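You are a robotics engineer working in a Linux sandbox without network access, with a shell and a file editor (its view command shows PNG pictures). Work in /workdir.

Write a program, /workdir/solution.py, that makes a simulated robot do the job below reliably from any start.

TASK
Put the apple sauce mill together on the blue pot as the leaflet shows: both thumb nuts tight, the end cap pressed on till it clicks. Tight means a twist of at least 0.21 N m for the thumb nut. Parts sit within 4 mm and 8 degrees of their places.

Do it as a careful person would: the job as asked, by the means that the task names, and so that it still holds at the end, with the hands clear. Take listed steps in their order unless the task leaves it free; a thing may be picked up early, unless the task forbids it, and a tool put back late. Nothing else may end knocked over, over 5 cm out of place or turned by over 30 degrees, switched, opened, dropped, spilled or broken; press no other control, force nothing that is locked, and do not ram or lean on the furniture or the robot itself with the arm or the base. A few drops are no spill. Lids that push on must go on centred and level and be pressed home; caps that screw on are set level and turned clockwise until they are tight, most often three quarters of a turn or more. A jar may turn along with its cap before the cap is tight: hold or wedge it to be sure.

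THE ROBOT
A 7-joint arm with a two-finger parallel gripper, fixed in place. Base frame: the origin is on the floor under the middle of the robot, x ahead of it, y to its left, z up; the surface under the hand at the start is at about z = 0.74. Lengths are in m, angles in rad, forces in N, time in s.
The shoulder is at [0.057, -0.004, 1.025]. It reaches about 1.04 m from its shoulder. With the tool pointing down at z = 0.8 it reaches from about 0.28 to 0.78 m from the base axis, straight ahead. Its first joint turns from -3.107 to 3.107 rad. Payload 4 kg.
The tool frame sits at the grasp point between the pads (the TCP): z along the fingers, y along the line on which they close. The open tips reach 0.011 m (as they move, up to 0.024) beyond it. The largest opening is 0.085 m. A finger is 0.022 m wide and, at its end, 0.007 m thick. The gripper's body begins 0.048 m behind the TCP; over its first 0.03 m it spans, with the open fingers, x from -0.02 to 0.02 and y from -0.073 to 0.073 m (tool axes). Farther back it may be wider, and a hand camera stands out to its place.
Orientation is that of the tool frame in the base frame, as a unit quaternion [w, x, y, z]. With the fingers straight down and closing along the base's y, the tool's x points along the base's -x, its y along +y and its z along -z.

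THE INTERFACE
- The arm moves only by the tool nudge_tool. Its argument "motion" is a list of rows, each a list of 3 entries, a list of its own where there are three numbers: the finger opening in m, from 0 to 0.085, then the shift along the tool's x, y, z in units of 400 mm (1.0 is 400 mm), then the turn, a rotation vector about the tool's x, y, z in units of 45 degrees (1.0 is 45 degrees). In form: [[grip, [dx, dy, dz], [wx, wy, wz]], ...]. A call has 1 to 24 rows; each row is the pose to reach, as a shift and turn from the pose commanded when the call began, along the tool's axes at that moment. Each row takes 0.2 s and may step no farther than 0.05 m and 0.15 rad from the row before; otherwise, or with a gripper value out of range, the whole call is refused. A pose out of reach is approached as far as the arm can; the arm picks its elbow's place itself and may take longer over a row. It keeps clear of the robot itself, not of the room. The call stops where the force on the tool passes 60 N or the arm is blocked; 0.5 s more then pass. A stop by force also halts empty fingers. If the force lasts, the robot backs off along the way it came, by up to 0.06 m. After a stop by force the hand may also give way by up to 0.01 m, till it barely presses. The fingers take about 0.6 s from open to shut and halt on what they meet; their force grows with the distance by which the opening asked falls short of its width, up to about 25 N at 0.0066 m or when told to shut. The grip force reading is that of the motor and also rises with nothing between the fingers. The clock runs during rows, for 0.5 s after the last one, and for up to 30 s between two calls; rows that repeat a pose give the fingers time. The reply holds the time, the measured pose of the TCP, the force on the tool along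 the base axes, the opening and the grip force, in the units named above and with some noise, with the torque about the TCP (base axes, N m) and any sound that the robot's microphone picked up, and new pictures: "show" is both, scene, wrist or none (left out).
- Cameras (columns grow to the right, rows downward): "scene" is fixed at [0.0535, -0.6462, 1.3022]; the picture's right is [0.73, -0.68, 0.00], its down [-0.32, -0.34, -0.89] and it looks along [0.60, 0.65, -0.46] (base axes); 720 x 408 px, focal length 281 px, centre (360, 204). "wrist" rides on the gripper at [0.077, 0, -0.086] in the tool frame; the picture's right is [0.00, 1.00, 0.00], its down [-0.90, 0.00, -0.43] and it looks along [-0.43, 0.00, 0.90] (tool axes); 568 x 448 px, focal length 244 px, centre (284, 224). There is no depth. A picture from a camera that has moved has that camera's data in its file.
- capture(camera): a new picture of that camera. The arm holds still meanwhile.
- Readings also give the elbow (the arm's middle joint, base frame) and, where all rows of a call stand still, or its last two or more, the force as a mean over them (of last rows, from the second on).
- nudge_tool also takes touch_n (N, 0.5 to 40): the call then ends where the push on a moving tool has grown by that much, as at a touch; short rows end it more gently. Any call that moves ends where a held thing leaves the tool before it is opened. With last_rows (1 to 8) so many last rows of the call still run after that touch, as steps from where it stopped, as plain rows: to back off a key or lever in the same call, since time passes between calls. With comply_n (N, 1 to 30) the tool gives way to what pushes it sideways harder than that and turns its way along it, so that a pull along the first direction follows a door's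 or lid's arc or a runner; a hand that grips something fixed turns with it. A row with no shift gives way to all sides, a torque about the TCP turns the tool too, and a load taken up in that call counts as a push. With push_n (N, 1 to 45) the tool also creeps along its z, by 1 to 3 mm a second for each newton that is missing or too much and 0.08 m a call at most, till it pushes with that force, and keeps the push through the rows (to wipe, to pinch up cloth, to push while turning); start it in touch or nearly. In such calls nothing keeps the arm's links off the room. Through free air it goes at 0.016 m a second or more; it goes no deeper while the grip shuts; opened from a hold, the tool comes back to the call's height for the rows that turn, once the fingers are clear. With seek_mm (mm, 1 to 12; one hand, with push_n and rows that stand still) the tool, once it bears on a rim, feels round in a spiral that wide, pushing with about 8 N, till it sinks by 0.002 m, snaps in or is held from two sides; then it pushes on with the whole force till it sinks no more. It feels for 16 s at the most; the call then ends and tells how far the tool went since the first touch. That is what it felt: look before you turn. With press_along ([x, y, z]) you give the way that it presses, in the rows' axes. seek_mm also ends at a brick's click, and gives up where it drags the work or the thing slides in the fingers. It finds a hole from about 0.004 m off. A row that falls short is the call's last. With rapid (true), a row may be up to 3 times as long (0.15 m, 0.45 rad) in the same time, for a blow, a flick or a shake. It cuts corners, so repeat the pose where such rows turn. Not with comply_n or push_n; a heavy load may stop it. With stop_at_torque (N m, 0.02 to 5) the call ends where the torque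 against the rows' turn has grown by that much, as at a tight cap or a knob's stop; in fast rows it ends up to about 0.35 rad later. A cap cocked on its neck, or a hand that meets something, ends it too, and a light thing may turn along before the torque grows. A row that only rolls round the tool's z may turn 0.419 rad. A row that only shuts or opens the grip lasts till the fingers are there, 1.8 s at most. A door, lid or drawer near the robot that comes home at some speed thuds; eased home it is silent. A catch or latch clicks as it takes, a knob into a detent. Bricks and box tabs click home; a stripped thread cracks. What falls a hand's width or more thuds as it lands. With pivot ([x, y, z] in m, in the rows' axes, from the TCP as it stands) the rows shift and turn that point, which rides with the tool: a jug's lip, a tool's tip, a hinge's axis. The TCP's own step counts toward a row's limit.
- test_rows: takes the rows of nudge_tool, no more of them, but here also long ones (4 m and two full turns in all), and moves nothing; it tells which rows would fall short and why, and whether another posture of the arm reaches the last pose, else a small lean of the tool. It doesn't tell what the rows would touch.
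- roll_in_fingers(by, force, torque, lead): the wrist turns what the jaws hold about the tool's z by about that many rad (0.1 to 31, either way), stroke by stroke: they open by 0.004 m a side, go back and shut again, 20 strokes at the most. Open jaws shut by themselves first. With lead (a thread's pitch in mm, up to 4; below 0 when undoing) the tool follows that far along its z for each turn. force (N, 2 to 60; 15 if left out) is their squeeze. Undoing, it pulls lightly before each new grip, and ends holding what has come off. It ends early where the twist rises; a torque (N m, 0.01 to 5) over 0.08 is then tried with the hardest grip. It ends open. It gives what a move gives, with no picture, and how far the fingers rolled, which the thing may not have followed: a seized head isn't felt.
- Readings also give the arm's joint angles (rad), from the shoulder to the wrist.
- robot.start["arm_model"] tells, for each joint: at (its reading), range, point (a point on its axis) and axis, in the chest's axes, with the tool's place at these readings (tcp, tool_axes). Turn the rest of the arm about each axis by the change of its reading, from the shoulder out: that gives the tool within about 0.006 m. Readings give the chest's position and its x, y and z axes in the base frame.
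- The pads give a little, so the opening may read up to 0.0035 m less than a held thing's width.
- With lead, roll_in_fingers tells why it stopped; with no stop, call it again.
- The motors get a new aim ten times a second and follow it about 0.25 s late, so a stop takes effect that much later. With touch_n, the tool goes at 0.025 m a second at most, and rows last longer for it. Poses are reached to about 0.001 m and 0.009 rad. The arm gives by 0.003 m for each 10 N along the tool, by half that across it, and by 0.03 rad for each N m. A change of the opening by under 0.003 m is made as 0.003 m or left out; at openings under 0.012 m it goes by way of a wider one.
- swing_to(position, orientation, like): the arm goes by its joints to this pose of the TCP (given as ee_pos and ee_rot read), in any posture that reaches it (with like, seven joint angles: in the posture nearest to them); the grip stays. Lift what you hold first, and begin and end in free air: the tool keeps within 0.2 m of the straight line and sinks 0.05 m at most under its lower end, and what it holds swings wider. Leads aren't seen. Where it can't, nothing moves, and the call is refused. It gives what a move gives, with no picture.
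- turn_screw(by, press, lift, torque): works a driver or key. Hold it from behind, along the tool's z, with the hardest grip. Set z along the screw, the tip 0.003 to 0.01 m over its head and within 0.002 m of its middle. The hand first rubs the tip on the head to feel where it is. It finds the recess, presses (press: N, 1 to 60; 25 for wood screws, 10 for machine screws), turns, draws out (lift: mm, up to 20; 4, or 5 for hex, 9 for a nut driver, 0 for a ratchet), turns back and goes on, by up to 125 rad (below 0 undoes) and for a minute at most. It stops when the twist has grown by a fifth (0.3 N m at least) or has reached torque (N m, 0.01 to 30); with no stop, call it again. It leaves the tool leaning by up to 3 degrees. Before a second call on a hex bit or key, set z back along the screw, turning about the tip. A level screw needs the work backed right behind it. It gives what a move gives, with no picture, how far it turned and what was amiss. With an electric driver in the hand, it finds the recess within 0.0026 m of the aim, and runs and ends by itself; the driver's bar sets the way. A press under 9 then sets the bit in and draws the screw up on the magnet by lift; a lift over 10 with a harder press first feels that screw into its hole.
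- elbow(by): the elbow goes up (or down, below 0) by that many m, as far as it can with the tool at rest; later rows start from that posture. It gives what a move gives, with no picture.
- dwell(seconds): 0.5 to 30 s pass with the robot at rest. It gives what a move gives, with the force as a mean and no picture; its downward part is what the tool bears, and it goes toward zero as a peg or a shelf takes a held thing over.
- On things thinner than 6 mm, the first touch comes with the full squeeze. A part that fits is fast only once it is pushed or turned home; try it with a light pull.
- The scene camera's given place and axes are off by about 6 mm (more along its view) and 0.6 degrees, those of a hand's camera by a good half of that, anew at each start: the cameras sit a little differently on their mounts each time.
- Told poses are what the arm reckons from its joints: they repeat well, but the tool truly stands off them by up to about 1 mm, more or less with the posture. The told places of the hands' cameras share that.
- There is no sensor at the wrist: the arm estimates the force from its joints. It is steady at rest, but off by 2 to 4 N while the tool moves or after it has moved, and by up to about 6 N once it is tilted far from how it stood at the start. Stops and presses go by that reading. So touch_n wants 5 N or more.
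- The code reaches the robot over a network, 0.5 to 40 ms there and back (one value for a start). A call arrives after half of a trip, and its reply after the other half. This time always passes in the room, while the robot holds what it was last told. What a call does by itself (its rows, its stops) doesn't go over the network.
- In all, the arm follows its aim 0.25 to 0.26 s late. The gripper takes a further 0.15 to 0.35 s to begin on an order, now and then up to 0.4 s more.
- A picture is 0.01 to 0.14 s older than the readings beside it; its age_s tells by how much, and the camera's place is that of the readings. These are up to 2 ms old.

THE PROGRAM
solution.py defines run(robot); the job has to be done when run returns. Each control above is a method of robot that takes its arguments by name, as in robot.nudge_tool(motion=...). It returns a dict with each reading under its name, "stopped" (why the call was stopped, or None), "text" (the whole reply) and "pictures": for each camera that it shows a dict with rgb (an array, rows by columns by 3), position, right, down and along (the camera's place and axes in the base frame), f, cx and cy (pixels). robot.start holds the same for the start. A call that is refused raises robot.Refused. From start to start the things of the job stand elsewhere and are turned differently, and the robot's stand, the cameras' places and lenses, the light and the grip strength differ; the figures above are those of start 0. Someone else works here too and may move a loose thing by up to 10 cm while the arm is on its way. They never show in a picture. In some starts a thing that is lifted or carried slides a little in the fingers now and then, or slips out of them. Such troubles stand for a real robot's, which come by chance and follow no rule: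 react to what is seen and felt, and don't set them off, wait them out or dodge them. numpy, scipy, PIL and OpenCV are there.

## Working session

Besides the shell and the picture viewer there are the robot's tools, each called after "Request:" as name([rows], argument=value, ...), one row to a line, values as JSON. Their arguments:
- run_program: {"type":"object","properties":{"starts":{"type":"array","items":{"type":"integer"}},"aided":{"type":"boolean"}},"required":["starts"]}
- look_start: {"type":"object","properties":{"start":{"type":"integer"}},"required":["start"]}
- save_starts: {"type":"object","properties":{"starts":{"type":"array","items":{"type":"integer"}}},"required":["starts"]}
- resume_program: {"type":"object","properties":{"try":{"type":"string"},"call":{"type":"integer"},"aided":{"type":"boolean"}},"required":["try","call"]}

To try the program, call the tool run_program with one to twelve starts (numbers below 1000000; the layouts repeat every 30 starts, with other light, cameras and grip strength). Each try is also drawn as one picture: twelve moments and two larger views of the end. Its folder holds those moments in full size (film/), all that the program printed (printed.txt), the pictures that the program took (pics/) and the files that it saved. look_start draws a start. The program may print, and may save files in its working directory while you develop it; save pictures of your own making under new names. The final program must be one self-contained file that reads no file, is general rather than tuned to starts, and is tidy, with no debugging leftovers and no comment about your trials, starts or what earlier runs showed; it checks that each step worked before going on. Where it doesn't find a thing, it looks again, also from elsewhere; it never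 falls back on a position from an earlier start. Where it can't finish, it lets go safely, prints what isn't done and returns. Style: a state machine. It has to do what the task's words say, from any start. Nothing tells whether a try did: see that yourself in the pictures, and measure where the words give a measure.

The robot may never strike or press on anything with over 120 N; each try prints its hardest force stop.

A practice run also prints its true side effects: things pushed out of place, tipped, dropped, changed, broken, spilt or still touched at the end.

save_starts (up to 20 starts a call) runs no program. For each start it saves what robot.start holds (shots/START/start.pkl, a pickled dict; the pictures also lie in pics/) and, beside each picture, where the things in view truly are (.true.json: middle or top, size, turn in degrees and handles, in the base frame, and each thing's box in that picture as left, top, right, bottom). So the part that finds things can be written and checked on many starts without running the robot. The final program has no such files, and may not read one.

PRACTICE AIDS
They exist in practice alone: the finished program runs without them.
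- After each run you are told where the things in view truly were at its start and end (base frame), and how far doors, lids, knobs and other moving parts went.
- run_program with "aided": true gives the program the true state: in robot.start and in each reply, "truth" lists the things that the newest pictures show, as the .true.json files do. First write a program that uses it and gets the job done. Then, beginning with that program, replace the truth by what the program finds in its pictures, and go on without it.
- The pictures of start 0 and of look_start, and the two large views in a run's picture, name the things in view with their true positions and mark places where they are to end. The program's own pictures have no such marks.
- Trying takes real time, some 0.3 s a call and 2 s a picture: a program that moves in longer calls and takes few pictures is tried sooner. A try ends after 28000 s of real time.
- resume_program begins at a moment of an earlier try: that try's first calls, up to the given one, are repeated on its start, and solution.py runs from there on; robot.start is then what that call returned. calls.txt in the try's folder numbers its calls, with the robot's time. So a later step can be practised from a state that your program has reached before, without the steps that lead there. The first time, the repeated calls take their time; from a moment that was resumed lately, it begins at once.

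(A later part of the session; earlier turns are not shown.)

```bash
cd /workdir; cat src/50_planner.py
```

```text
# ---------------------------------------------------------------- ways to hold the parts

Handle = namedtuple("Handle", "point floor top width round cost", defaults=(True, 0.0))
Hold = namedtuple("Hold", "tool width opening pitch cost")
Move = namedtuple("Move", "name hold goal purpose cost")

ALL_ROUND = np.radians(np.arange(0, 360, 15))
PITCHES = np.radians([0, 8, -8, 16, -16, 24, -24, 32, -32, 45, -45, 60, -60])
SLANTS = np.radians(np.arange(-172.5, 181, 7.5))
HANDLES = {
    "disc": [Handle((0, 0, 13), 5, 20, 20)],
    "rotor": [Handle((0, 0, 57), 45, 73, 10), Handle((0, 0, 45), 33, 73, 10, cost=0.5)],
    "sleeve": [Handle((0, 0, 17), 10, 30, 20.8)],
    "bar": [Handle((x, 0, 6), 2, 10, 24, False, abs(x) / 20) for x in (0, 50, -50, 85, -85)],
    "nut": [Handle((0, 0, 11), 3.5, 17, 26.6)],
    "crank": [Handle((0, 0, 7), 2, 12, 22, False), Handle((64, 0, 28), 16, 37, 23.7, cost=3.0)],
    "cap": [Handle((0, 0, 8), 2, 15, 18.6)],
}


def pinch(handle, heading, pitch, depth, cost, along=0):
    """A hold with the finger tips depth (mm) beyond a point that lies along (mm) above the handle's."""
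    width = MM * handle.width
    tool = tool_at(MM * (handle.point + along * UP), heading, pitch) @ shift(z=MM * depth - tip_of(width))
    return Hold(tool, width, width + 0.016, pitch, handle.cost + cost)


def upright_pinches(handle):
    """Holds on an upright part, as deep as the handle's floor allows."""
    out = []
    for pitch in PITCHES:
        room = handle.point[2] - handle.floor - 11 * abs(np.sin(pitch))
        depth = max(room / np.cos(pitch), 2.5)
        out += [pinch(handle, heading, pitch, depth, 1.5 * pitch ** 2, depth * np.cos(pitch) - room)
                for heading in ALL_ROUND[::1 if handle.round else 12]]
    return out


def purchase(handle, hold):
    """How much (mm) of the line that the pads press on lies well inside them."""
    x, y, z = handle.point
    heights = np.arange(2 * z - handle.top, handle.top, 0.5)
    line = apply(inv(hold.tool), MM * np.c_[np.tile((x, y), (len(heights), 1)), heights])
    inside = np.minimum(tip_of(hold.width) - line[:, 2], 0.0135 - np.abs(line[:, 0]))
    return 0.5 * ramp(inside, 0.001, 0.005).sum()


def deepest(kind, handle, axes, along, up):
    """How deep (mm) fingers with these axes can pinch a part that lies with that side up."""
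    side, across, fingers = np.abs(up @ axes)
    height = (handle.point + along * UP) @ up - (kind.shape.point @ up).min() / MM
    return (height - 11 * side - (handle.width / 2 + 7) * across) / fingers - fingers


def turning_pinches(kind, handle, up):
    """Holds on a part that lies with that side up; some leave room to set it down a quarter turn round."""
    out = []
    headings = ALL_ROUND[::1 if up[2] > -0.9 else 2] + np.arctan2(up[1], up[0]) if handle.round else (0, np.pi)
    for heading, pitch in product(headings, SLANTS):
        axes = tool_at((0, 0, 0), heading, pitch)[:3, :3]
        side, across, fingers = up @ axes
        if abs(across) > 0.55 or fingers > -0.4:
            continue
        turned = unit(np.cross(axes[:, 1], up))
        turned *= -np.sign(turned @ axes[:, 2])
        for along in (-3, 0, 3, 6):
            depths = {min(8, deepest(kind, handle, axes, along, up))}
            if abs(side) > 0.4:
                depths.add(min(*depths, deepest(kind, handle, axes, along, turned)))
            out += [pinch(handle, heading, pitch, depth, 1 + fingers + 2 * abs(across), along) for depth in depths]
    rated = [(hold, purchase(handle, hold)) for hold in out]
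    return [hold._replace(cost=hold.cost + 3 * ramp(length, 10, 1)) for hold, length in rated if length > 1]


def wall_holds(radius, height, slope, width, pitches):
    """Holds on the rim of a round wall (mm) that leans outward by slope."""
    return [Hold(rot_z(a) @ shift(MM * radius, 0, MM * height) @ rot_y(slope) @ tool_at((0, 0, 0), side, pitch)
                 @ shift(z=0.008), MM * width, 0.03, 0.0, 6 * pitch ** 2)
            for a in ALL_ROUND for side in (np.pi / 2, -np.pi / 2) for pitch in pitches]


def clear_of_part(name, holds):
    tree = cKDTree(KINDS[name].cloud)
    out = []
    for hold in holds:
        balls = hand_balls(hold.opening)
        if (tree.query(apply(hold.tool, balls[:, :3]))[0] - balls[:, 3]).min() > 0:
            out.append(hold)
    return out


UPRIGHT_HOLDS = {name: clear_of_part(name, holds) for name, holds in {
    "pot": wall_holds(75.3, 78, 0, 4.7, (0, 0.25, -0.25, 0.5, -0.5)),
    "hopper": wall_holds(85.75, 66, 0.518, 2.5, (0, 0.25, -0.25)),
    **{name: [hold for handle in handles for hold in upright_pinches(handle)] for name, handles in HANDLES.items()},
}.items()}


def above_table(A, hold):
    """Whether the tool at A comes from above and its shut finger tips stay off the table."""
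    return A[2, 2] < -0.4 and apply(A, finger_ends(hold.width))[:, 2].min() > TABLE


def holds_for(name, T):
    if lean_of(T) < 1 or name not in HANDLES:
        return [hold for hold in UPRIGHT_HOLDS[name] if above_table(T @ hold.tool, hold)]
    holds = [hold for handle in HANDLES[name] for hold in turning_pinches(KINDS[name], handle, T[2, :3])]
    return clear_of_part(name, [hold for hold in holds if above_table(T @ hold.tool, hold)])


# ---------------------------------------------------------------- planning

HEADROOM = 0.125
ROOMY = 0.018


def way_in(T):
    """How far back along the fingers the approach to a grasp begins."""
    return float(np.clip((TABLE + HEADROOM + 0.024 - T[2, 3]) / max(-T[2, 2], 0.1), 0.06, 0.2))


def way_out(T, A):
    """The way in which the tool at A takes a part from T: straight up off the mill, else back along the fingers."""
    return UP if T[2, 3] > TABLE + 0.03 else -A[:3, 2]


def effort(*poses):
    """How awkward the worst of these poses is for the arm; infinite if one is out of reach."""
    worst = 0.0
    for T in poses:
        q = joints_for(T)
        if q is None:
            return np.inf
        worst = max(worst, strain(q) + 3 * max(0.65 - q[3], 0) + 0.8 * np.exp(-(q[5] / 0.3) ** 2))
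    return worst


def load_balls(name, T):
    points = apply(T, thinned(KINDS[name].cloud, 0.012))
    return np.c_[points, np.full(len(points), 0.005)]


def sagging_balls(name, held, down):
    """Balls for a held part that may have slid along down (tool's frame) and swung part of the way to hanging."""
    lever = apply(inv(PADS) @ held, KINDS[name].middle)
    swing = unit(np.cross(lever, down)) * min(np.arccos(np.clip(unit(lever) @ down, -1, 1)), 0.8)
    return np.vstack([load_balls(name, PADS @ pose(0.02 * down, t * swing) @ inv(PADS) @ held) for t in (0.5, 1)])


class Room:
    """What the hand has to keep clear of: the table and parts, and, less exactly known, clutter and a fence.

    tried: the tool's poses at earlier grasps, which are better not repeated.
    """

    def __init__(self, clouds, clutter, fence, tried):
        self.parts, self.clutter = (cKDTree(np.vstack([[(0, 0, -9.0)], *c])) for c in (clouds, [clutter]))
        self.fence, self.tried = fence, tried

    def gaps(self, poses, balls):
        """At each pose, the least gap to what is known exactly, and to the rest."""
        poses = np.asarray(poses)
        at = balls[:, :3] @ poses[:, :3, :3].transpose(0, 2, 1) + poses[:, None, :3, 3]
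        height = at[..., 2] - TABLE
        hard = np.minimum(self.parts.query(at, distance_upper_bound=0.07)[0], height)
        soft = np.minimum(self.clutter.query(at, distance_upper_bound=0.07)[0],
                          np.minimum(self.fence[0] + 0.5 * height - at[..., 0], self.fence[1] - at[..., 1]))
        return (hard - balls[:, 3]).min(axis=1), (soft - balls[:, 3]).min(axis=1)

    def crowding(self, poses, balls):
        hard, soft = (gap.min() for gap in self.gaps(poses, balls))
        return np.inf if hard < 0.0008 else 0.3 * ramp(hard, 0.012, 0) + 200 * max(0.006 - soft, 0)

    def hidden(self, tool, points):
        """The share of these points that the parts hide from the hand's camera."""
        eye = (tool @ CAMERA)[:3, 3]
        sight = points + np.linspace(0.08, 1, 50)[:, None, None] * (eye - points)
        return np.mean(self.parts.query(sight, distance_upper_bound=0.003)[0].min(axis=0) < 1)

    def pick_cost(self, name, T, hold):
        """The cost of going in to a part at T and drawing it out again."""
        A = T @ hold.tool
        out = way_out(T, A)
        cost = hold.cost + effort(A, drawn_back(A, way_in(A)), moved(A, 0.04 * out))
        if np.isfinite(cost):
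            cost += 3 * sum(distance(A, B) < 0.02 and np.linalg.norm(turn_between(A, B)) < 0.4 for B in self.tried)
            way = [drawn_back(A, s) for s in (0, 0.008, 0.02, 0.035, 0.055, 0.08, way_in(A))]
            cost += self.crowding(way + [moved(A, s * out) for s in (0.015, 0.04)], hand_balls(hold.opening))
        if np.isfinite(cost) and name != "pot":
            swept = apply(T, KINDS[name].cloud[::3]) + np.arange(0.008, 0.07, 0.006)[:, None, None] * out
            if self.parts.query(swept, distance_upper_bound=0.003)[0].min() < 0.0025:
                cost += 5 if out is UP else np.inf
            cost += 2 * sum(self.hidden(drawn_back(A, s), apply(T, KINDS[name].spots)) for s in (0.045, way_in(A)))
        return cost

    def place_cost(self, hold, goal, entry):
        """The cost of lowering a held part from entry above goal, letting go and drawing back."""
        A = goal @ hold.tool
        if not above_table(A, hold):
            return np.inf
        way = [A, lifted(A, entry + 0.012), drawn_back(A, 0.06)]
        cost = effort(*way)
        if np.isfinite(cost):
            way += [lifted(A, 0.015), lifted(A, 0.04), drawn_back(A, 0.02), drawn_back(A, 0.04)]
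            cost += self.crowding(way, hand_balls(hold.opening))
        return cost

    def righting_cost(self, kind, T):
        """How hard it would be to take a part that lies at T slantwise from its top end, so as to right it."""
        at = apply(T, kind.middle) * [1, 1, 0] + (TABLE + 0.03) * UP
        side = np.arctan2(T[1, 2], T[0, 2]) if T[2, 2] > -0.99 else bearing(at) + np.pi / 2
        options = [tool_at(at, side + turn, tilt) for turn, tilt in ((0, -0.85), (np.pi, 0.85))]
        return min(effort(A, drawn_back(A, 0.15)) + self.crowding([A, drawn_back(A, 0.06)], hand_balls(0.045)) for A in options)

    def best_move(self, name, T, purpose, goals, entry=0.02, there=None):
        """The cheapest way to bring a part from T to one of goals(hold), which gives (pose, extra cost); or None."""
        kind = kind_of(name)
        picks = sorted(((self.pick_cost(kind, T, hold), hold) for hold in holds_for(kind, T)), key=lambda pick: pick[0])
        best, least = None, np.inf
        for cost, hold in picks:
            for goal, extra in goals(hold) if cost + 0.2 < least else ():
                if cost + extra + 0.2 < least:
                    total = cost + extra + (there or self).place_cost(hold, goal, entry)
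                    if total < least:
                        total += 0.15 * np.abs(joints_for(T @ hold.tool) - joints_for(goal @ hold.tool))[4:].sum()
                    if total < least:
                        best, least = Move(name, hold, goal, purpose, total), total
        return best

    def swings(self, a, b, balls):
        """The postures by which to swing from a to b and the least gap on the way; the wrist may turn over aside."""
        best, widest = [b], -np.inf
        for postures in [[b]] + [[np.r_[side, a[1:]], np.r_[side, b[1:]], b] for side in (0.0, -0.3)]:
            way = np.concatenate([np.linspace(p, q, 40 // len(postures)) for p, q in zip([a] + postures, postures)])
            hard, soft = self.gaps([tool_for(q) for q in way], balls)
            gap = min(hard.min(), soft.min() - min(soft[0], soft[-1], 0) + 0.012)
            if gap > widest + 0.003:
                best, widest = postures, gap
            if gap > ROOMY or np.abs(a - b)[4:].max() < 1:
                break
        return best, widest

    def route(self, start, joints, goal, balls):
        """Two poses, over start and over goal, between which the arm can swing freely; None if there are none."""
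        best, widest = None, 0.002
        for z in np.arange(min(start[2, 3], goal[2, 3]), 1.12, 0.02):
            ends = raised(start, z), raised(goal, z)
            if ends[0] is None or ends[1] is None:
                continue
            if any(np.linalg.norm((low - high)[:2, 3]) > 0.001 and self.gaps(between(low, high, 0.01, 1), balls)[0].min() < -0.002
                   for low, high in zip((start, goal), ends)):
                continue
            a = joints + joints_for(ends[0], joints) - joints_for(start, joints)
            gap = self.swings(a, posture_over(goal, ends[1], joints), balls)[1]
            if gap > ROOMY:
                return ends
            if gap > widest + 0.002:
                best, widest = ends, gap
        return best

    def stations_round(self, point, size):
        """Poses from which the camera has a clear, slanting look at a point, from as many sides as can be had."""
        options = []
        for heading in bearing(point) + ALL_ROUND[::2]:
            for tilt, cost in ((-0.35, 0), (-0.15, 0.5), (0.8, 0.8), (0.3, 1.2)):
                T = drawn_back(tool_at(point, heading, tilt), 0.09 + size)
                eye = (T @ CAMERA)[:3, 3]
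                sight = point + np.linspace(size + 0.005, 0.15, 30)[:, None] * unit(eye - point)
                if min(self.gaps([T], hand_balls(0.085))) > 0.012 and self.parts.query(sight)[0].min() > 0.004:
                    options.append((cost + effort(T), T, np.arctan2(*(eye - point)[1::-1])))
        chosen = []
        for cost, T, side in sorted(options, key=lambda option: option[0]):
            if cost < 3 and all(abs(wrap(side - other)) > 1.2 for _, other in chosen):
                chosen.append((T, side))
        return sorted((T for T, _ in chosen), key=lambda T: joints_for(T)[6])


def posture_over(goal, above, joints):
    """The joint angles at a pose above goal from which the arm comes down to its best posture there."""
    posture = joints_for(goal)
    return joints_for(above, joints if posture is None else posture)


def raised(T, z):
    """T lifted to a height, and drawn toward the shoulder as far as the arm's reach demands."""
    if z <= T[2, 3]:
        return T
    T = lifted(T, z - T[2, 3])
    inward = unit((SHOULDER - T[:3, 3]) * [1, 1, 0])
    return next(filter(within_reach, (moved(T, inward * s) for s in np.arange(0, 0.12, 0.005))), None)


def kind_of(name):
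    return name.split()[-1]


# ---------------------------------------------------------------- the mill and the table

STEPS = ("hopper", "disc", "rotor", "sleeve", "bar", "first nut", "second nut", "crank", "cap")
SEATS = {"hopper": (59, 23), "disc": (62, 10), "rotor": (67, 15), "sleeve": (94, 68), "bar": (125, 37),
         "nut": (141, 6), "crank": (139, 23), "cap": (152, 10)}
NUT_GRIP = 0.028
UPRIGHT_REACH = 0.683


class World:
    """Where things are believed to be, and the choice of what to move next."""

    def __init__(self, start):
        self.poses = {}
        self.fitted = []
        self.parked = set()
        self.tried = []
        self.clutter = np.zeros((0, 3))
        self.fence = (1.2, max(start[1, 3] + 0.1, 0.27))
        self.front = 0.4

    def pending(self):
        return [name for name in STEPS if name not in self.fitted]

    def cloud(self, name, T=None):
        return apply(self.poses[name] if T is None else T, KINDS[kind_of(name)].cloud)

    def room(self, without=(), more=()):
        clouds = [self.cloud(name) for name in self.poses if name not in without]
        return Room(clouds + list(more), self.clutter, self.fence, self.tried)

    def mark_out(self):
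        """The parts stand on the table and clear of the walls, which bounds where the hand may go."""
        middles = np.array([T[:3, 3] for T in self.poses.values()])
        far = max(self.cloud(name)[:, 0].max() for name in self.poses)
        self.fence = (far + 0.03, max(middles[:, 1].max() + 0.115, self.fence[1]))
        self.front = middles[:, 0].min()

    def mill(self, without=None):
        """The pot with all that has been fitted, as one shape in the pot's frame."""
        to_pot = inv(self.poses["pot"])
        return sum((SHAPES[kind_of(name)].placed(to_pot @ self.poses[name]) for name in self.fitted if name != without),
                   SHAPES["pot"])

    def move_mill(self, T):
        change = T @ inv(self.poses["pot"])
        self.poses.update({name: change @ self.poses[name] for name in self.fitted}, pot=T)

    def seat(self, name, pot=None):
        """Where a part belongs; those on the shaft follow what centres it, as that was seen to sit."""
        pot = self.poses["pot"] if pot is None else pot
        x = {"first nut": STUD, "second nut": -STUD}.get(name, 0)
        T = pot @ shift(MM * x, 0, MM * SEATS[kind_of(name)][0])
        guide, weight = {"rotor": ("disc", 1), "sleeve": ("rotor", 1), "bar": ("rotor", 0.4), "crank": ("bar", 1),
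                         "cap": ("bar", 1)}.get(name, (None, 0))
        if guide in self.fitted:
            T = moved(T, weight * (self.poses[guide] - pot)[:3, 3] * [1, 1, 0])
        return T

    def sits_right(self, name):
        """Whether a part lies as it would in its seat."""
        T, seat = self.poses[name], self.seat(name)
        turn = wrap(yaw_of(T) - yaw_of(seat), np.pi) if KINDS[kind_of(name)].period else 0
        return np.all(np.abs((T - seat)[:3, 3]) < (0.002, 0.002, 0.004)) and lean_of(T) < 0.07 and abs(turn) < 0.1

    def finished_mill(self, pot, before=None):
        steps = STEPS[:STEPS.index(before)] if before else STEPS
        return [self.cloud("pot", pot)] + [self.cloud(name, self.seat(name, pot)) for name in steps]

    def fitting(self, name, room):
        """The move that takes a part straight to its seat."""
        seat = self.seat(name)

        def goals(hold):
            if KINDS[kind_of(name)].period:
                return [(seat @ rot_z(a), 0) for a in (0, np.pi)]
            ahead = bearing(seat[:3, 3]) - yaw_of(seat @ hold.tool)
            return [(seat @ rot_z(ahead + a), 0) for a in (0, 0.5, -0.5, 1.0, -1.0, 1.57, -1.57, 2.2, -2.2)]

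        return room.best_move(name, self.poses[name], "fit", goals, MM * SEATS[kind_of(name)][1])

    def free_spots(self, name, room):
        """Places within easy reach where a part has room, the roomiest first, each with a cost."""
        x, y = np.meshgrid(np.arange(self.front, 0.72, 0.02), np.arange(-0.6, self.fence[1] - 0.12, 0.02))
        spots = np.array([p for p in np.c_[x.ravel(), y.ravel(), np.full(x.size, TABLE)] if 0.33 < radius(p) < 0.64])
        gap = np.min([tree.query(lifted_spots)[0] for tree in (room.parts, room.clutter)
                      for lifted_spots in (spots + z * UP for z in (0.01, 0.07, 0.13))], axis=0)
        gap -= np.linalg.norm(KINDS[kind_of(name)].cloud[:, :2], axis=1).max()
        cost = 3 * ramp(gap, 0.07, 0) + 2 * np.linalg.norm(spots - self.poses["pot"][:3, 3], axis=1)
        out = []
        for i in np.argsort(cost):
            if gap[i] > 0.012 and len(out) < 5 and all(np.linalg.norm(spots[i] - p) > 0.06 for p, _ in out):
                out.append((spots[i], cost[i]))
        return out

    def parking(self, name, room, keep_free=()):
        """The move that stands a part on a free spot: upright, else so that it will be easy to right."""
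        T, kind = self.poses[name], KINDS[kind_of(name)]
        there = self.room([name], [*self.finished_mill(self.poses["pot"]), *keep_free])
        spots = self.free_spots(name, there)
        righting = {}

        def still_to_do(goal, spot):
            key = (*spot, *np.round(3 * goal[:3, 2]))
            if key not in righting:
                righting[key] = min(there.righting_cost(kind, goal), 6)
            return righting[key]

        def goals(hold):
            stands = [(np.eye(4), 0)]
            if lean_of(T) > 2.3:
                halfway = np.pi / 2 if kind.period == 0 else 1.0
                stands.append((pose(turn=-hold.tool[:3, 1] * np.sign(hold.pitch) * halfway), 3))
            if lean_of(T) > 1:
                stands.append((T, 14 if name in self.parked else 8))
            for P, extra in stands:
                P = moved(P, -apply(P, kind.middle) * [1, 1, 0] - apply(P, kind.cloud)[:, 2].min() * UP)
                A = lifted(P @ hold.tool, TABLE)
                if above_table(A, hold) and apply(A, CAMERA[:3, 3])[2] > TABLE + 0.03:
                    for spot, cost in spots:
                        for a in ALL_ROUND[::2]:
                            goal = pose(spot) @ rot_z(bearing(spot) + a - yaw_of(A)) @ P
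                            yield goal, cost + extra + (still_to_do(goal, spot) if lean_of(goal) > 1.1 else 0)

        return room.best_move(name, T, "park", goals, there=there)

    def in_the_way(self, points, margin, but=()):
        """The loose parts that come within margin of these points."""
        tree = cKDTree(points)
        return [name for name in self.poses if name not in (*but, "pot", *self.fitted)
                and tree.query(self.cloud(name), distance_upper_bound=margin)[0].min() < margin]

    def pot_in_reach(self, pot, slack=0.0):
        return max(radius(apply(pot, (MM * x, 0, 0))) for x in (STUD, -STUD)) < UPRIGHT_REACH + slack

    def dragging(self, away_from=None):
        """The pull that brings both studs under the upright hand, and the mill well away from a point if one is given.

        Where a part lies in the way, the move that parks it instead.
        """
        def far_enough(P):
            before, after = (np.linalg.norm(T[:2, 3] - away_from[:2]) for T in (pot, P)) if away_from is not None else (0, 1)
            return after > before + 0.05 and self.pot_in_reach(P, -0.005) and radius(P[:3, 3]) > 0.45

        pot, gripped = self.poses["pot"], "hopper" if self.fitted else "pot"
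        room, alone = self.room([gripped]), self.room(list(self.poses))
        outline = thinned(np.vstack([self.cloud(name) for name in {"pot", gripped}]), 0.008)
        options = []
        for hold in UPRIGHT_HOLDS[gripped]:
            hold = hold._replace(tool=inv(pot) @ self.poses[gripped] @ hold.tool)
            way = unit((pot @ hold.tool - pot)[:3, 3] * [1, 1, 0])
            length = next((s for s in np.arange(0.01, 0.2, 0.005) if far_enough(moved(pot, s * way))), None)
            if length is None:
                continue
            goal = moved(pot, length * way)
            swept = np.vstack([outline + s * way for s in np.linspace(0, length + 0.005, 12)[1:]])
            blockers = self.in_the_way(swept, 0.01)
            cost = room.pick_cost("pot", pot, hold) + alone.place_cost(hold, goal, 0) + 25 * length + 2 * len(blockers)
            cost += 0.05 * np.sum(room.clutter.query(swept, distance_upper_bound=0.006)[0] < 1)
            options.append((Move("pot", hold, goal, "drag", cost), blockers, swept))
        for move, blockers, swept in sorted(options, key=lambda option: option[0].cost)[:10]:
            if np.isfinite(move.cost):
                move = self.parking(blockers[0], self.room(blockers[:1]), [swept]) if blockers else move
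                if move:
                    return move
        return None

    def uncovering(self, name, margin):
        """The move that takes away another part which lies over this one or within margin of it."""
        above = np.vstack([self.cloud(name)[::2] + z * UP for z in np.arange(0.006, 0.1, 0.006)])
        others = self.in_the_way(above, margin, [name])
        return next(filter(None, (self.parking(other, self.room([other]), [above]) for other in others)), None)

    def out_of_reach(self):
        return not self.pot_in_reach(self.poses["pot"], 0.008 if self.fitted else 0.004)

    def making_room(self, name):
        """A move that frees a part which the hand cannot get at: of another part, or of the mill."""
        at = self.poses[name][:3, 3]
        beside_mill = np.linalg.norm((at - self.poses["pot"][:3, 3])[:2]) < 0.3
        return self.uncovering(name, 0.04) or (self.dragging(at) if beside_mill else None)

    def next_move(self):
        """What to move next, or None if no way is found."""
        if self.out_of_reach():
            return self.dragging()
        name, pot = self.pending()[0], self.poses["pot"]
        for later in STEPS[1:] if not self.fitted else ():
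            if later in self.poses and later not in self.parked and lean_of(self.poses[later]) < 1:
                if not self.fitting(later, self.room(STEPS, self.finished_mill(pot, later))):
                    move = self.parking(later, self.room([later]))
                    if move:
                        return move
        move = self.uncovering(name, 0.004) if lean_of(self.poses[name]) < 0.1 else None
        if move:
            return move
        direct = self.fitting(name, self.room([name])) if lean_of(self.poses[name]) < 1 else None
        if direct and (direct.cost < 3 or name in self.parked or name == "hopper"):
            return direct
        return self.parking(name, self.room([name])) or direct or self.making_room(name)
```

```bash
cd /workdir; cat src/10_geometry.py src/20_models.py
```

```text
from collections import Counter, namedtuple
from functools import cached_property
from itertools import product

import cv2
import numpy as np
from scipy.spatial import cKDTree
from scipy.spatial.transform import Rotation

MM = 0.001
TABLE = 0.74
UP = np.array([0.0, 0.0, 1.0])


# ---------------------------------------------------------------- poses (4 x 4 matrices)

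def pose(at=(0, 0, 0), turn=(0, 0, 0)):
    """A pose from a position and a rotation vector."""
    T = np.eye(4)
    T[:3, :3] = cv2.Rodrigues(np.array(turn, float))[0]
    T[:3, 3] = at
    return T


def shift(x=0.0, y=0.0, z=0.0):
    return pose((x, y, z))


def rot_x(a):
    return pose(turn=(a, 0, 0))


def rot_y(a):
    return pose(turn=(0, a, 0))


def rot_z(a):
    return pose(turn=(0, 0, a))


def inv(T):
    out = np.eye(4)
    out[:3, :3] = T[:3, :3].T
    out[:3, 3] = -T[:3, :3].T @ T[:3, 3]
    return out


def apply(T, points):
    return np.asarray(points) @ T[:3, :3].T + T[:3, 3]


def moved(T, by=(0, 0, 0), turn=(0, 0, 0)):
    """T shifted, and turned about its own origin, in the axes of the frame it is given in."""
    out = pose(turn=turn) @ T
    out[:3, 3] = T[:3, 3] + by
    return out


def lifted(T, by):
    return moved(T, (0, 0, by))


def drawn_back(T, by):
    return T @ shift(z=-by)


def turn_between(A, B):
    """The rotation vector from A to B, in A's axes."""
    return Rotation.from_matrix(A[:3, :3].T @ B[:3, :3]).as_rotvec()


def distance(A, B):
    return float(np.linalg.norm(A[:3, 3] - B[:3, 3]))


def yaw_of(T):
    return float(np.arctan2(T[1, 0], T[0, 0]))


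def lean_of(T):
    return float(np.arccos(np.clip(T[2, 2], -1, 1)))


def wrap(a, period=2 * np.pi):
    return (a + period / 2) % period - period / 2


def unit(v):
    return v / np.maximum(np.linalg.norm(v, axis=-1, keepdims=True), 1e-12)


# ---------------------------------------------------------------- shapes

class Shape:
    """A surface as triangles, and as short pieces of edge with the normals of the faces beside them."""

    FIELDS = ("point", "tangent", "length", "left", "right", "sharp", "weight", "triangles")

    def __init__(self, **arrays):
        self.__dict__.update(arrays)

    def __add__(self, other):
        return Shape(**{k: np.concatenate([getattr(self, k), getattr(other, k)]) for k in self.FIELDS})

    def placed(self, T):
        R = T[:3, :3].T
        return Shape(**dict(self.__dict__, point=apply(T, self.point), triangles=apply(T, self.triangles),
                            tangent=self.tangent @ R, left=self.left @ R, right=self.right @ R))

    def twice(self):
        """The shape together with its copy half a turn round."""
        return self + self.placed(rot_z(np.pi))

    def outline(self, eye):
        """Indices of the pieces that show as edges from a point, the shape's own cover left aside."""
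        to_eye = eye - self.point
        a = np.einsum("ij,ij->i", self.left, to_eye) > 0
        b = np.einsum("ij,ij->i", self.right, to_eye) > 0
        return np.flatnonzero(np.where(self.sharp, a | b, a != b) & (self.weight > 0))


def pieces(count):
    return max(1, int(np.ceil(count)))


def make_shape(edges, quads, spacing):
    """edges: (from, to, normal, normal, sharp, weight); quads: four corners each; all in mm."""
    rows = []
    for a, b, left, right, sharp, weight in edges:
        length = np.linalg.norm(b - a)
        n = pieces(length / spacing)
        rows += [(MM * (a + (b - a) * (i + 0.5) / n), (b - a) / length, MM * length / n, left, right, sharp, weight)
                 for i in range(n)]
    quads = MM * np.array(quads, float)
    columns = [np.array(c) for c in zip(*rows)] + [np.concatenate([quads[:, :3], quads[:, [0, 2, 3]]])]
    return Shape(**dict(zip(Shape.FIELDS, columns)))


def lathe(profile, sides=32, spacing=2.0):
    """A turned shape. profile: (radius, height[, weight of that rim]) in mm, outward along the foot, then up."""
    def ring(r, z, angles):
        return np.c_[r * np.cos(angles), r * np.sin(angles), np.full(len(angles), z)]

    angles = np.arange(sides + 1) * 2 * np.pi / sides
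    rings = [ring(p[0] / np.cos(np.pi / sides), p[1], angles) for p in profile]
    normals = [unit(ring(b[1] - a[1], a[0] - b[0], angles + np.pi / sides)) for a, b in zip(profile, profile[1:])]
    edges, quads = [], []
    for i, p in enumerate(profile):
        below, above = normals[max(i - 1, 0)], normals[min(i, len(normals) - 1)]
        sharp = below is above or below[0] @ above[0] < 0.8
        for k in range(sides):
            if p[0] > 0:
                edges.append((rings[i][k], rings[i][k + 1], below[k], above[k], sharp, p[2] if len(p) > 2 else 1))
            if i < len(normals):
                quads.append([rings[i][k], rings[i][k + 1], rings[i + 1][k + 1], rings[i + 1][k]])
                if abs(above[0, 2]) < 0.95:
                    edges.append((rings[i][k], rings[i + 1][k], above[k], above[(k - 1) % sides], False, 1))
    return make_shape(edges, quads, spacing)


def block(x, y, z, foot=1.0, spacing=2.0):
    """A box between two limits on each axis, in mm; foot is the weight of its lower edges."""
    low, high = ([np.array([x[i], y[j], h], float) for i, j in ((0, 0), (1, 0), (1, 1), (0, 1))] for h in z)
    sides = [np.array(n, float) for n in ((0, -1, 0), (1, 0, 0), (0, 1, 0), (-1, 0, 0))]
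    edges, quads = [], [low[::-1], high]
    for k in range(4):
        m = (k + 1) % 4
        edges += [(high[k], high[m], UP, sides[k], True, 1), (low[k], low[m], -UP, sides[k], True, foot),
                  (low[k], high[k], sides[k], sides[k - 1], True, foot)]
        quads.append([low[k], low[m], high[m], high[k]])
    return make_shape(edges, quads, spacing)


def sheet(corners, spacing=2.0):
    """A thin plate with the given corners in mm."""
    c = np.array(corners, float)
    edges = [(a, b, UP, -UP, True, 1) for a, b in zip(c, np.roll(c, -1, axis=0))]
    return make_shape(edges, [[c[0], a, b, b] for a, b in zip(c[1:], c[2:])], spacing)


def bore(radius, z, x=0.0, weight=1.0):
    """The mouth of a hole in an upper face."""
    return lathe([(radius + 0.01, z, 0), (radius, z, weight)], sides=24).placed(shift(MM * x))


def covered(points, triangles):
    """Which points a triangle hides from the origin."""
    if len(points) > 500:
        return np.concatenate([covered(half, triangles) for half in np.array_split(points, 2)])
    a, b, c = triangles[:, 0], triangles[:, 1], triangles[:, 2]
    normal = np.cross(b - a, c - a)
    side = np.einsum("ij,ij->i", normal, a)
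    keep = np.abs(side) > 1e-13
    a, b, c, normal, side = a[keep], b[keep], c[keep], normal[keep], side[keep]
    sign = np.sign(side)[:, None]
    near = (points * (1 - 1.2 * MM / np.linalg.norm(points, axis=1, keepdims=True))).astype(np.float32)
    hit = near @ (normal / side[:, None]).T.astype(np.float32) > 1
    for u, v in ((a, b), (b, c), (c, a)):
        hit &= near @ (np.cross(u, v) * sign).T.astype(np.float32) > 0
    return hit.any(axis=1)


# ---------------------------------------------------------------- the hand

CAMERA = pose((0.0762, 0.0, -0.0858)) @ rot_y(-0.4443) @ rot_z(np.pi / 2)


def tip_of(opening):
    """How far the finger tips reach beyond the TCP at an opening."""
    return np.interp(opening, (0, 0.02, 0.04, 0.06, 0.085), (0.0242, 0.0238, 0.0218, 0.0183, 0.011))


def corners_of(x, y, z):
    return np.array([(i, j, k) for i in x for j in y for k in z])


def finger_ends(opening):
    """The corners of the finger tips, in the tool's frame."""
    return corners_of((-0.011, 0.011), (-opening / 2 - 0.007, opening / 2 + 0.007), (tip_of(opening),))


def hand_hulls(opening):
    """Corner points of convex bodies that hold the fingers and the palm, in the tool's frame."""
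    half, tip = opening / 2, tip_of(opening) - 0.001
    pad = corners_of((-0.011, 0.011), (half, half + 0.0075), (tip, tip - 0.038))
    back = corners_of((-0.008, 0.008), (half + 0.003, half + 0.015), (tip - 0.008, tip - 0.04))
    link = np.vstack([corners_of((-0.015, 0.015), (half, half + 0.031), (tip - 0.038, tip - 0.05)),
                      corners_of((-0.02, 0.02), (0.004 + half / 3, 0.075), (-0.07,))])
    palm = corners_of((-0.02, 0.02), (-0.03, 0.03), (-0.053, -0.07))
    return [h * (1, side, 1) for h in (pad, back, link) for side in (1, -1)] + [palm]


def hand_balls(opening):
    """Balls (x, y, z, radius) that fill the fingers, the hand, its camera and the wrist, in the tool's frame."""
    half, tip = opening / 2, tip_of(opening)
    side = [(x, half + 0.005, tip - z, 0.0055) for x in (-0.006, 0.006) for z in (0.0055, 0.013)]
    side += [(x, half + 0.0075, tip - z, 0.008) for x in (-0.003, 0.003) for z in (0.02, 0.03)]
    side += [(0, half + 0.016, tip - z, 0.016) for z in (0.048, 0.06)] + [(0, y, -0.068, 0.02) for y in (0.015, 0.035, 0.053)]
    side += [(x, y, z, 0.01) for x in (-0.011, 0.011) for y, z in np.linspace((0.013, -0.085), (half + 0.008, tip - 0.05), 4)]
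    side += [(x, 0.022, -0.1, 0.022) for x in (-0.018, 0.018)]
    middle = [(0, 0, -0.1, 0.04), (0.05, 0, -0.1, 0.028), (0.08, 0, -0.097, 0.028)]
    middle += [(0, 0, -z, 0.048) for z in np.arange(0.135, 0.33, 0.035)]
    return np.vstack([side, np.array(side) * (1, -1, 1, 1), middle])


# ---------------------------------------------------------------- the parts (mm, from the foot's middle)

STUD = 104
PITCH = 1 * MM


def rounded_top(radius, top, fillet):
    return [(radius - fillet * (1 - np.cos(a)), top - fillet * (1 - np.sin(a)))
            for a in np.linspace(0, np.pi / 2, 4)] + [(0, top)]


def pot_shape():
    post = lathe([(7.45, 74.4), (7.45, 121.7), (2.85, 121.7), (2.85, 146, 0), (2, 147), (0, 147)], 16)
    lug = block((78, 119), (-17.7, 17.7), (70.4, 74.4), foot=0.3) + post.placed(shift(STUD * MM))
    return lathe([(77.7, 0, 0.3), (77.7, 79.3), (73, 79.3), (73, 8, 0), (0, 8)], 48, 4) + lug.twice()


def ears_shape():
    ear = block((85, 119), (-14, 14), (64, 66), foot=0.5) + bore(4, 66, STUD, weight=1.5)
    ear.weight = ear.weight * (ear.point[:, 0] > 87 * MM)
    return ear.twice()


def hopper_shape():
    wall = [(54, 0, 0.3), (54, 12, 0), (86.7, 66), (84.6, 66), (52.2, 9.7, 0.5), (52.2, 2.8, 0.5), (43, 2.8), (43, 0, 0)]
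    return lathe(wall, 48, 4) + ears_shape()


def disc_shape():
    return lathe([(0, 0), (50.6, 0, 0.3), (50.6, 3), (10, 3), (10, 20), (4.5, 20), (3.3, 19), (3.3, 8, 0), (0, 8)], 40, 3)


def rotor_shape():
    blade = sheet([(12, -8.7, 16.8), (40.3, -24, 2.8), (47.2, 0, 14.8), (40.2, 24, 26.4), (12, 8.6, 24.9)])
    shaft = lathe([(0, 0), (2.8, 0, 0), (2.8, 15, 0), (12.5, 15), (12.5, 27), (5, 27), (5, 73), (0, 73)], 24)
    pin = lathe([(2.8, 84), (2.8, 94, 0), (2, 95), (0, 95)], 16)
    return shaft + block((-3.5, 3.5), (-3.5, 3.5), (73, 84)) + pin + blade.twice()


def nut_shape():
    wheel = [(3.3, 0), (7.5, 0, 0.7), (7.5, 4.9, 0.5), (13.3, 4.9), (13.3, 17.8), (3.2, 17.8), (3.2, 0, 0)]
    return lathe(wheel, 24, 1.5) + bore(6.3, 17.8)


def crank_shape():
    hole = sheet([(-4.2, -4.2, 12.1), (4.2, -4.2, 12.1), (4.2, 4.2, 12.1), (-4.2, 4.2, 12.1)])
    knob = lathe([(7.3, 5), (11.85, 17)] + rounded_top(11.85, 42, 5), 24).placed(shift(64 * MM))
    return block((-11, 11), (-11, 11), (0, 12.1), 0.3) + hole + block((11, 72.5), (-7.8, 7.8), (0, 5), 0.3) + knob


SHAPES = {
    "pot": pot_shape(),
    "hopper": hopper_shape(),
    "ears": ears_shape(),
    "disc": disc_shape(),
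    "rotor": rotor_shape(),
    "sleeve": lathe([(5.6, 0), (10.4, 0), (10.4, 30), (5.6, 30), (5.6, 0, 0)], 24, 1.5),
    "bar": block((-119, 119), (-12, 12), (0, 10), 0.3) + bore(5.5, 10) + bore(3.6, 10, STUD).twice(),
    "nut": nut_shape(),
    "crank": crank_shape(),
    "cap": lathe([(0, 10, 0), (3.1, 10, 0), (3.1, 0, 2), (9.3, 0)] + rounded_top(9.3, 16, 3), 24, 1.5),
}


def fibonacci_sphere(count):
    z = 1 - (2 * np.arange(count) + 1) / count
    a = np.arange(count) * np.pi * (3 - np.sqrt(5))
    return np.c_[np.sqrt(1 - z * z) * np.cos(a), np.sqrt(1 - z * z) * np.sin(a), z].astype(np.float32)


SIDES = fibonacci_sphere(150)


def thinned(points, cell):
    return points[np.unique(np.round(points / cell), axis=0, return_index=True)[1]]


def cloud_of(shape):
    """Points all over a shape's surface."""
    a, b, c = shape.triangles.transpose(1, 0, 2)
    area = np.linalg.norm(np.cross(b - a, c - a), axis=1) / 2
    random = np.random.default_rng(0)
    count = int(area.sum() / (2 * MM) ** 2)
    chosen = shape.triangles[random.choice(len(area), count, p=area / area.sum())]
    return thinned(np.vstack([shape.point, np.einsum("ij,ijk->ik", random.dirichlet([1, 1, 1], count), chosen)]), 0.003)


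class Kind:
    """What is known about a part before it is seen.

    period: the turn about its axis after which it looks the same (0: any turn). spots: points inside it
    with the paint they show. rests: which way is up, in its own axes, in each way that it can lie.
    """

    def __init__(self, name, period, spots, rests=()):
        self.name, self.shape, self.period = name, SHAPES[name], period
        self.paints = [s[0] for s in spots]
        self.spots = MM * np.array([s[1:] for s in spots], float)
        self.middle = (self.shape.point.min(axis=0) + self.shape.point.max(axis=0)) / 2
        self.size = float(np.linalg.norm(self.shape.point - self.middle, axis=1).max())
        self.cloud = cloud_of(self.shape)
        self.rests = [self.resting(unit(np.array(up, float))) for up in (UP, *rests)]
        self.sketches = np.array([self.sketch(side) for side in SIDES], np.float32)

    def resting(self, up):
        """The pose in which the part lies on the table with that side up."""
        axis = unit(np.cross(up, UP) + [1e-9, 0, 0])
        return shift(z=TABLE - (self.shape.point @ up).min()) @ pose(turn=axis * np.arccos(up[2]))

    def at_rest(self, T):
        """Whether a pose is exactly one of those on the table; the rotor's are not known well enough for that."""
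        return self.name != "rotor" and any(np.allclose(T[2], rest[2], atol=1e-6) for rest in self.rests)

    def sketch(self, side, count=64):
        """Evenly spread points of the edges that show from one side, and their tangents."""
        shape, eye = self.shape, self.middle + 0.3 * side
        index = shape.outline(eye)
        index = index[~covered(shape.point[index] - eye, shape.triangles - eye)]
        seen = np.cumsum((shape.weight * shape.length)[index] * np.linalg.norm(np.cross(shape.tangent[index], side), axis=1))
        index = index[np.searchsorted(seen, (np.arange(count) + 0.5) / count * seen[-1])]
        return shape.point[index], shape.tangent[index]


def around(paint, radius, z, count=4):
    return [(paint, radius * np.cos(a), radius * np.sin(a), z) for a in np.arange(count) * 2 * np.pi / count]


KINDS = {kind.name: kind for kind in (
    Kind("pot", np.pi, [("blue", x, y, 74) for x in (90, -90) for y in (0, 12, -12)]),
    Kind("hopper", np.pi, around("steel", 85, 66, 8)),
    Kind("ears", np.pi, around("steel", STUD, 66, 2)),
    Kind("disc", 0, [("steel", 0, 0, 10)] + around("steel", 36, 3)),
    Kind("rotor", np.pi, [("steel", 0, 0, z) for z in (22, 50, 85)] + around("steel", 36, 17, 2),
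         [(-0.271, -0.455, 0.848), (-0.074, 0.964, -0.254)]),
    Kind("sleeve", 0, [("green", 0, 0, 15)] + around("green", 8, 24), [(1, 0, 0)]),
    Kind("bar", np.pi, [("red", x, 0, 8) for x in (20, -20, 60, -60, 92, -92)]),
    Kind("nut", 0, [("black", 0, 0, 8)] + around("black", 10, 14), [(1, 0, 0), (0, 0, -1), (-0.65, 0, 0.76)]),
    Kind("crank", 2 * np.pi, [("wood", 64, 0, 28), ("steel", 0, 0, 8), ("steel", 25, 0, 3)],
         [(0.013, 1, 0), (0.013, -1, 0), (0.407, 0, -0.913)]),
    Kind("cap", 0, [("yellow", 0, 0, 9)], [(1, 0, 0), (0, 0, -1)]),
)}
```

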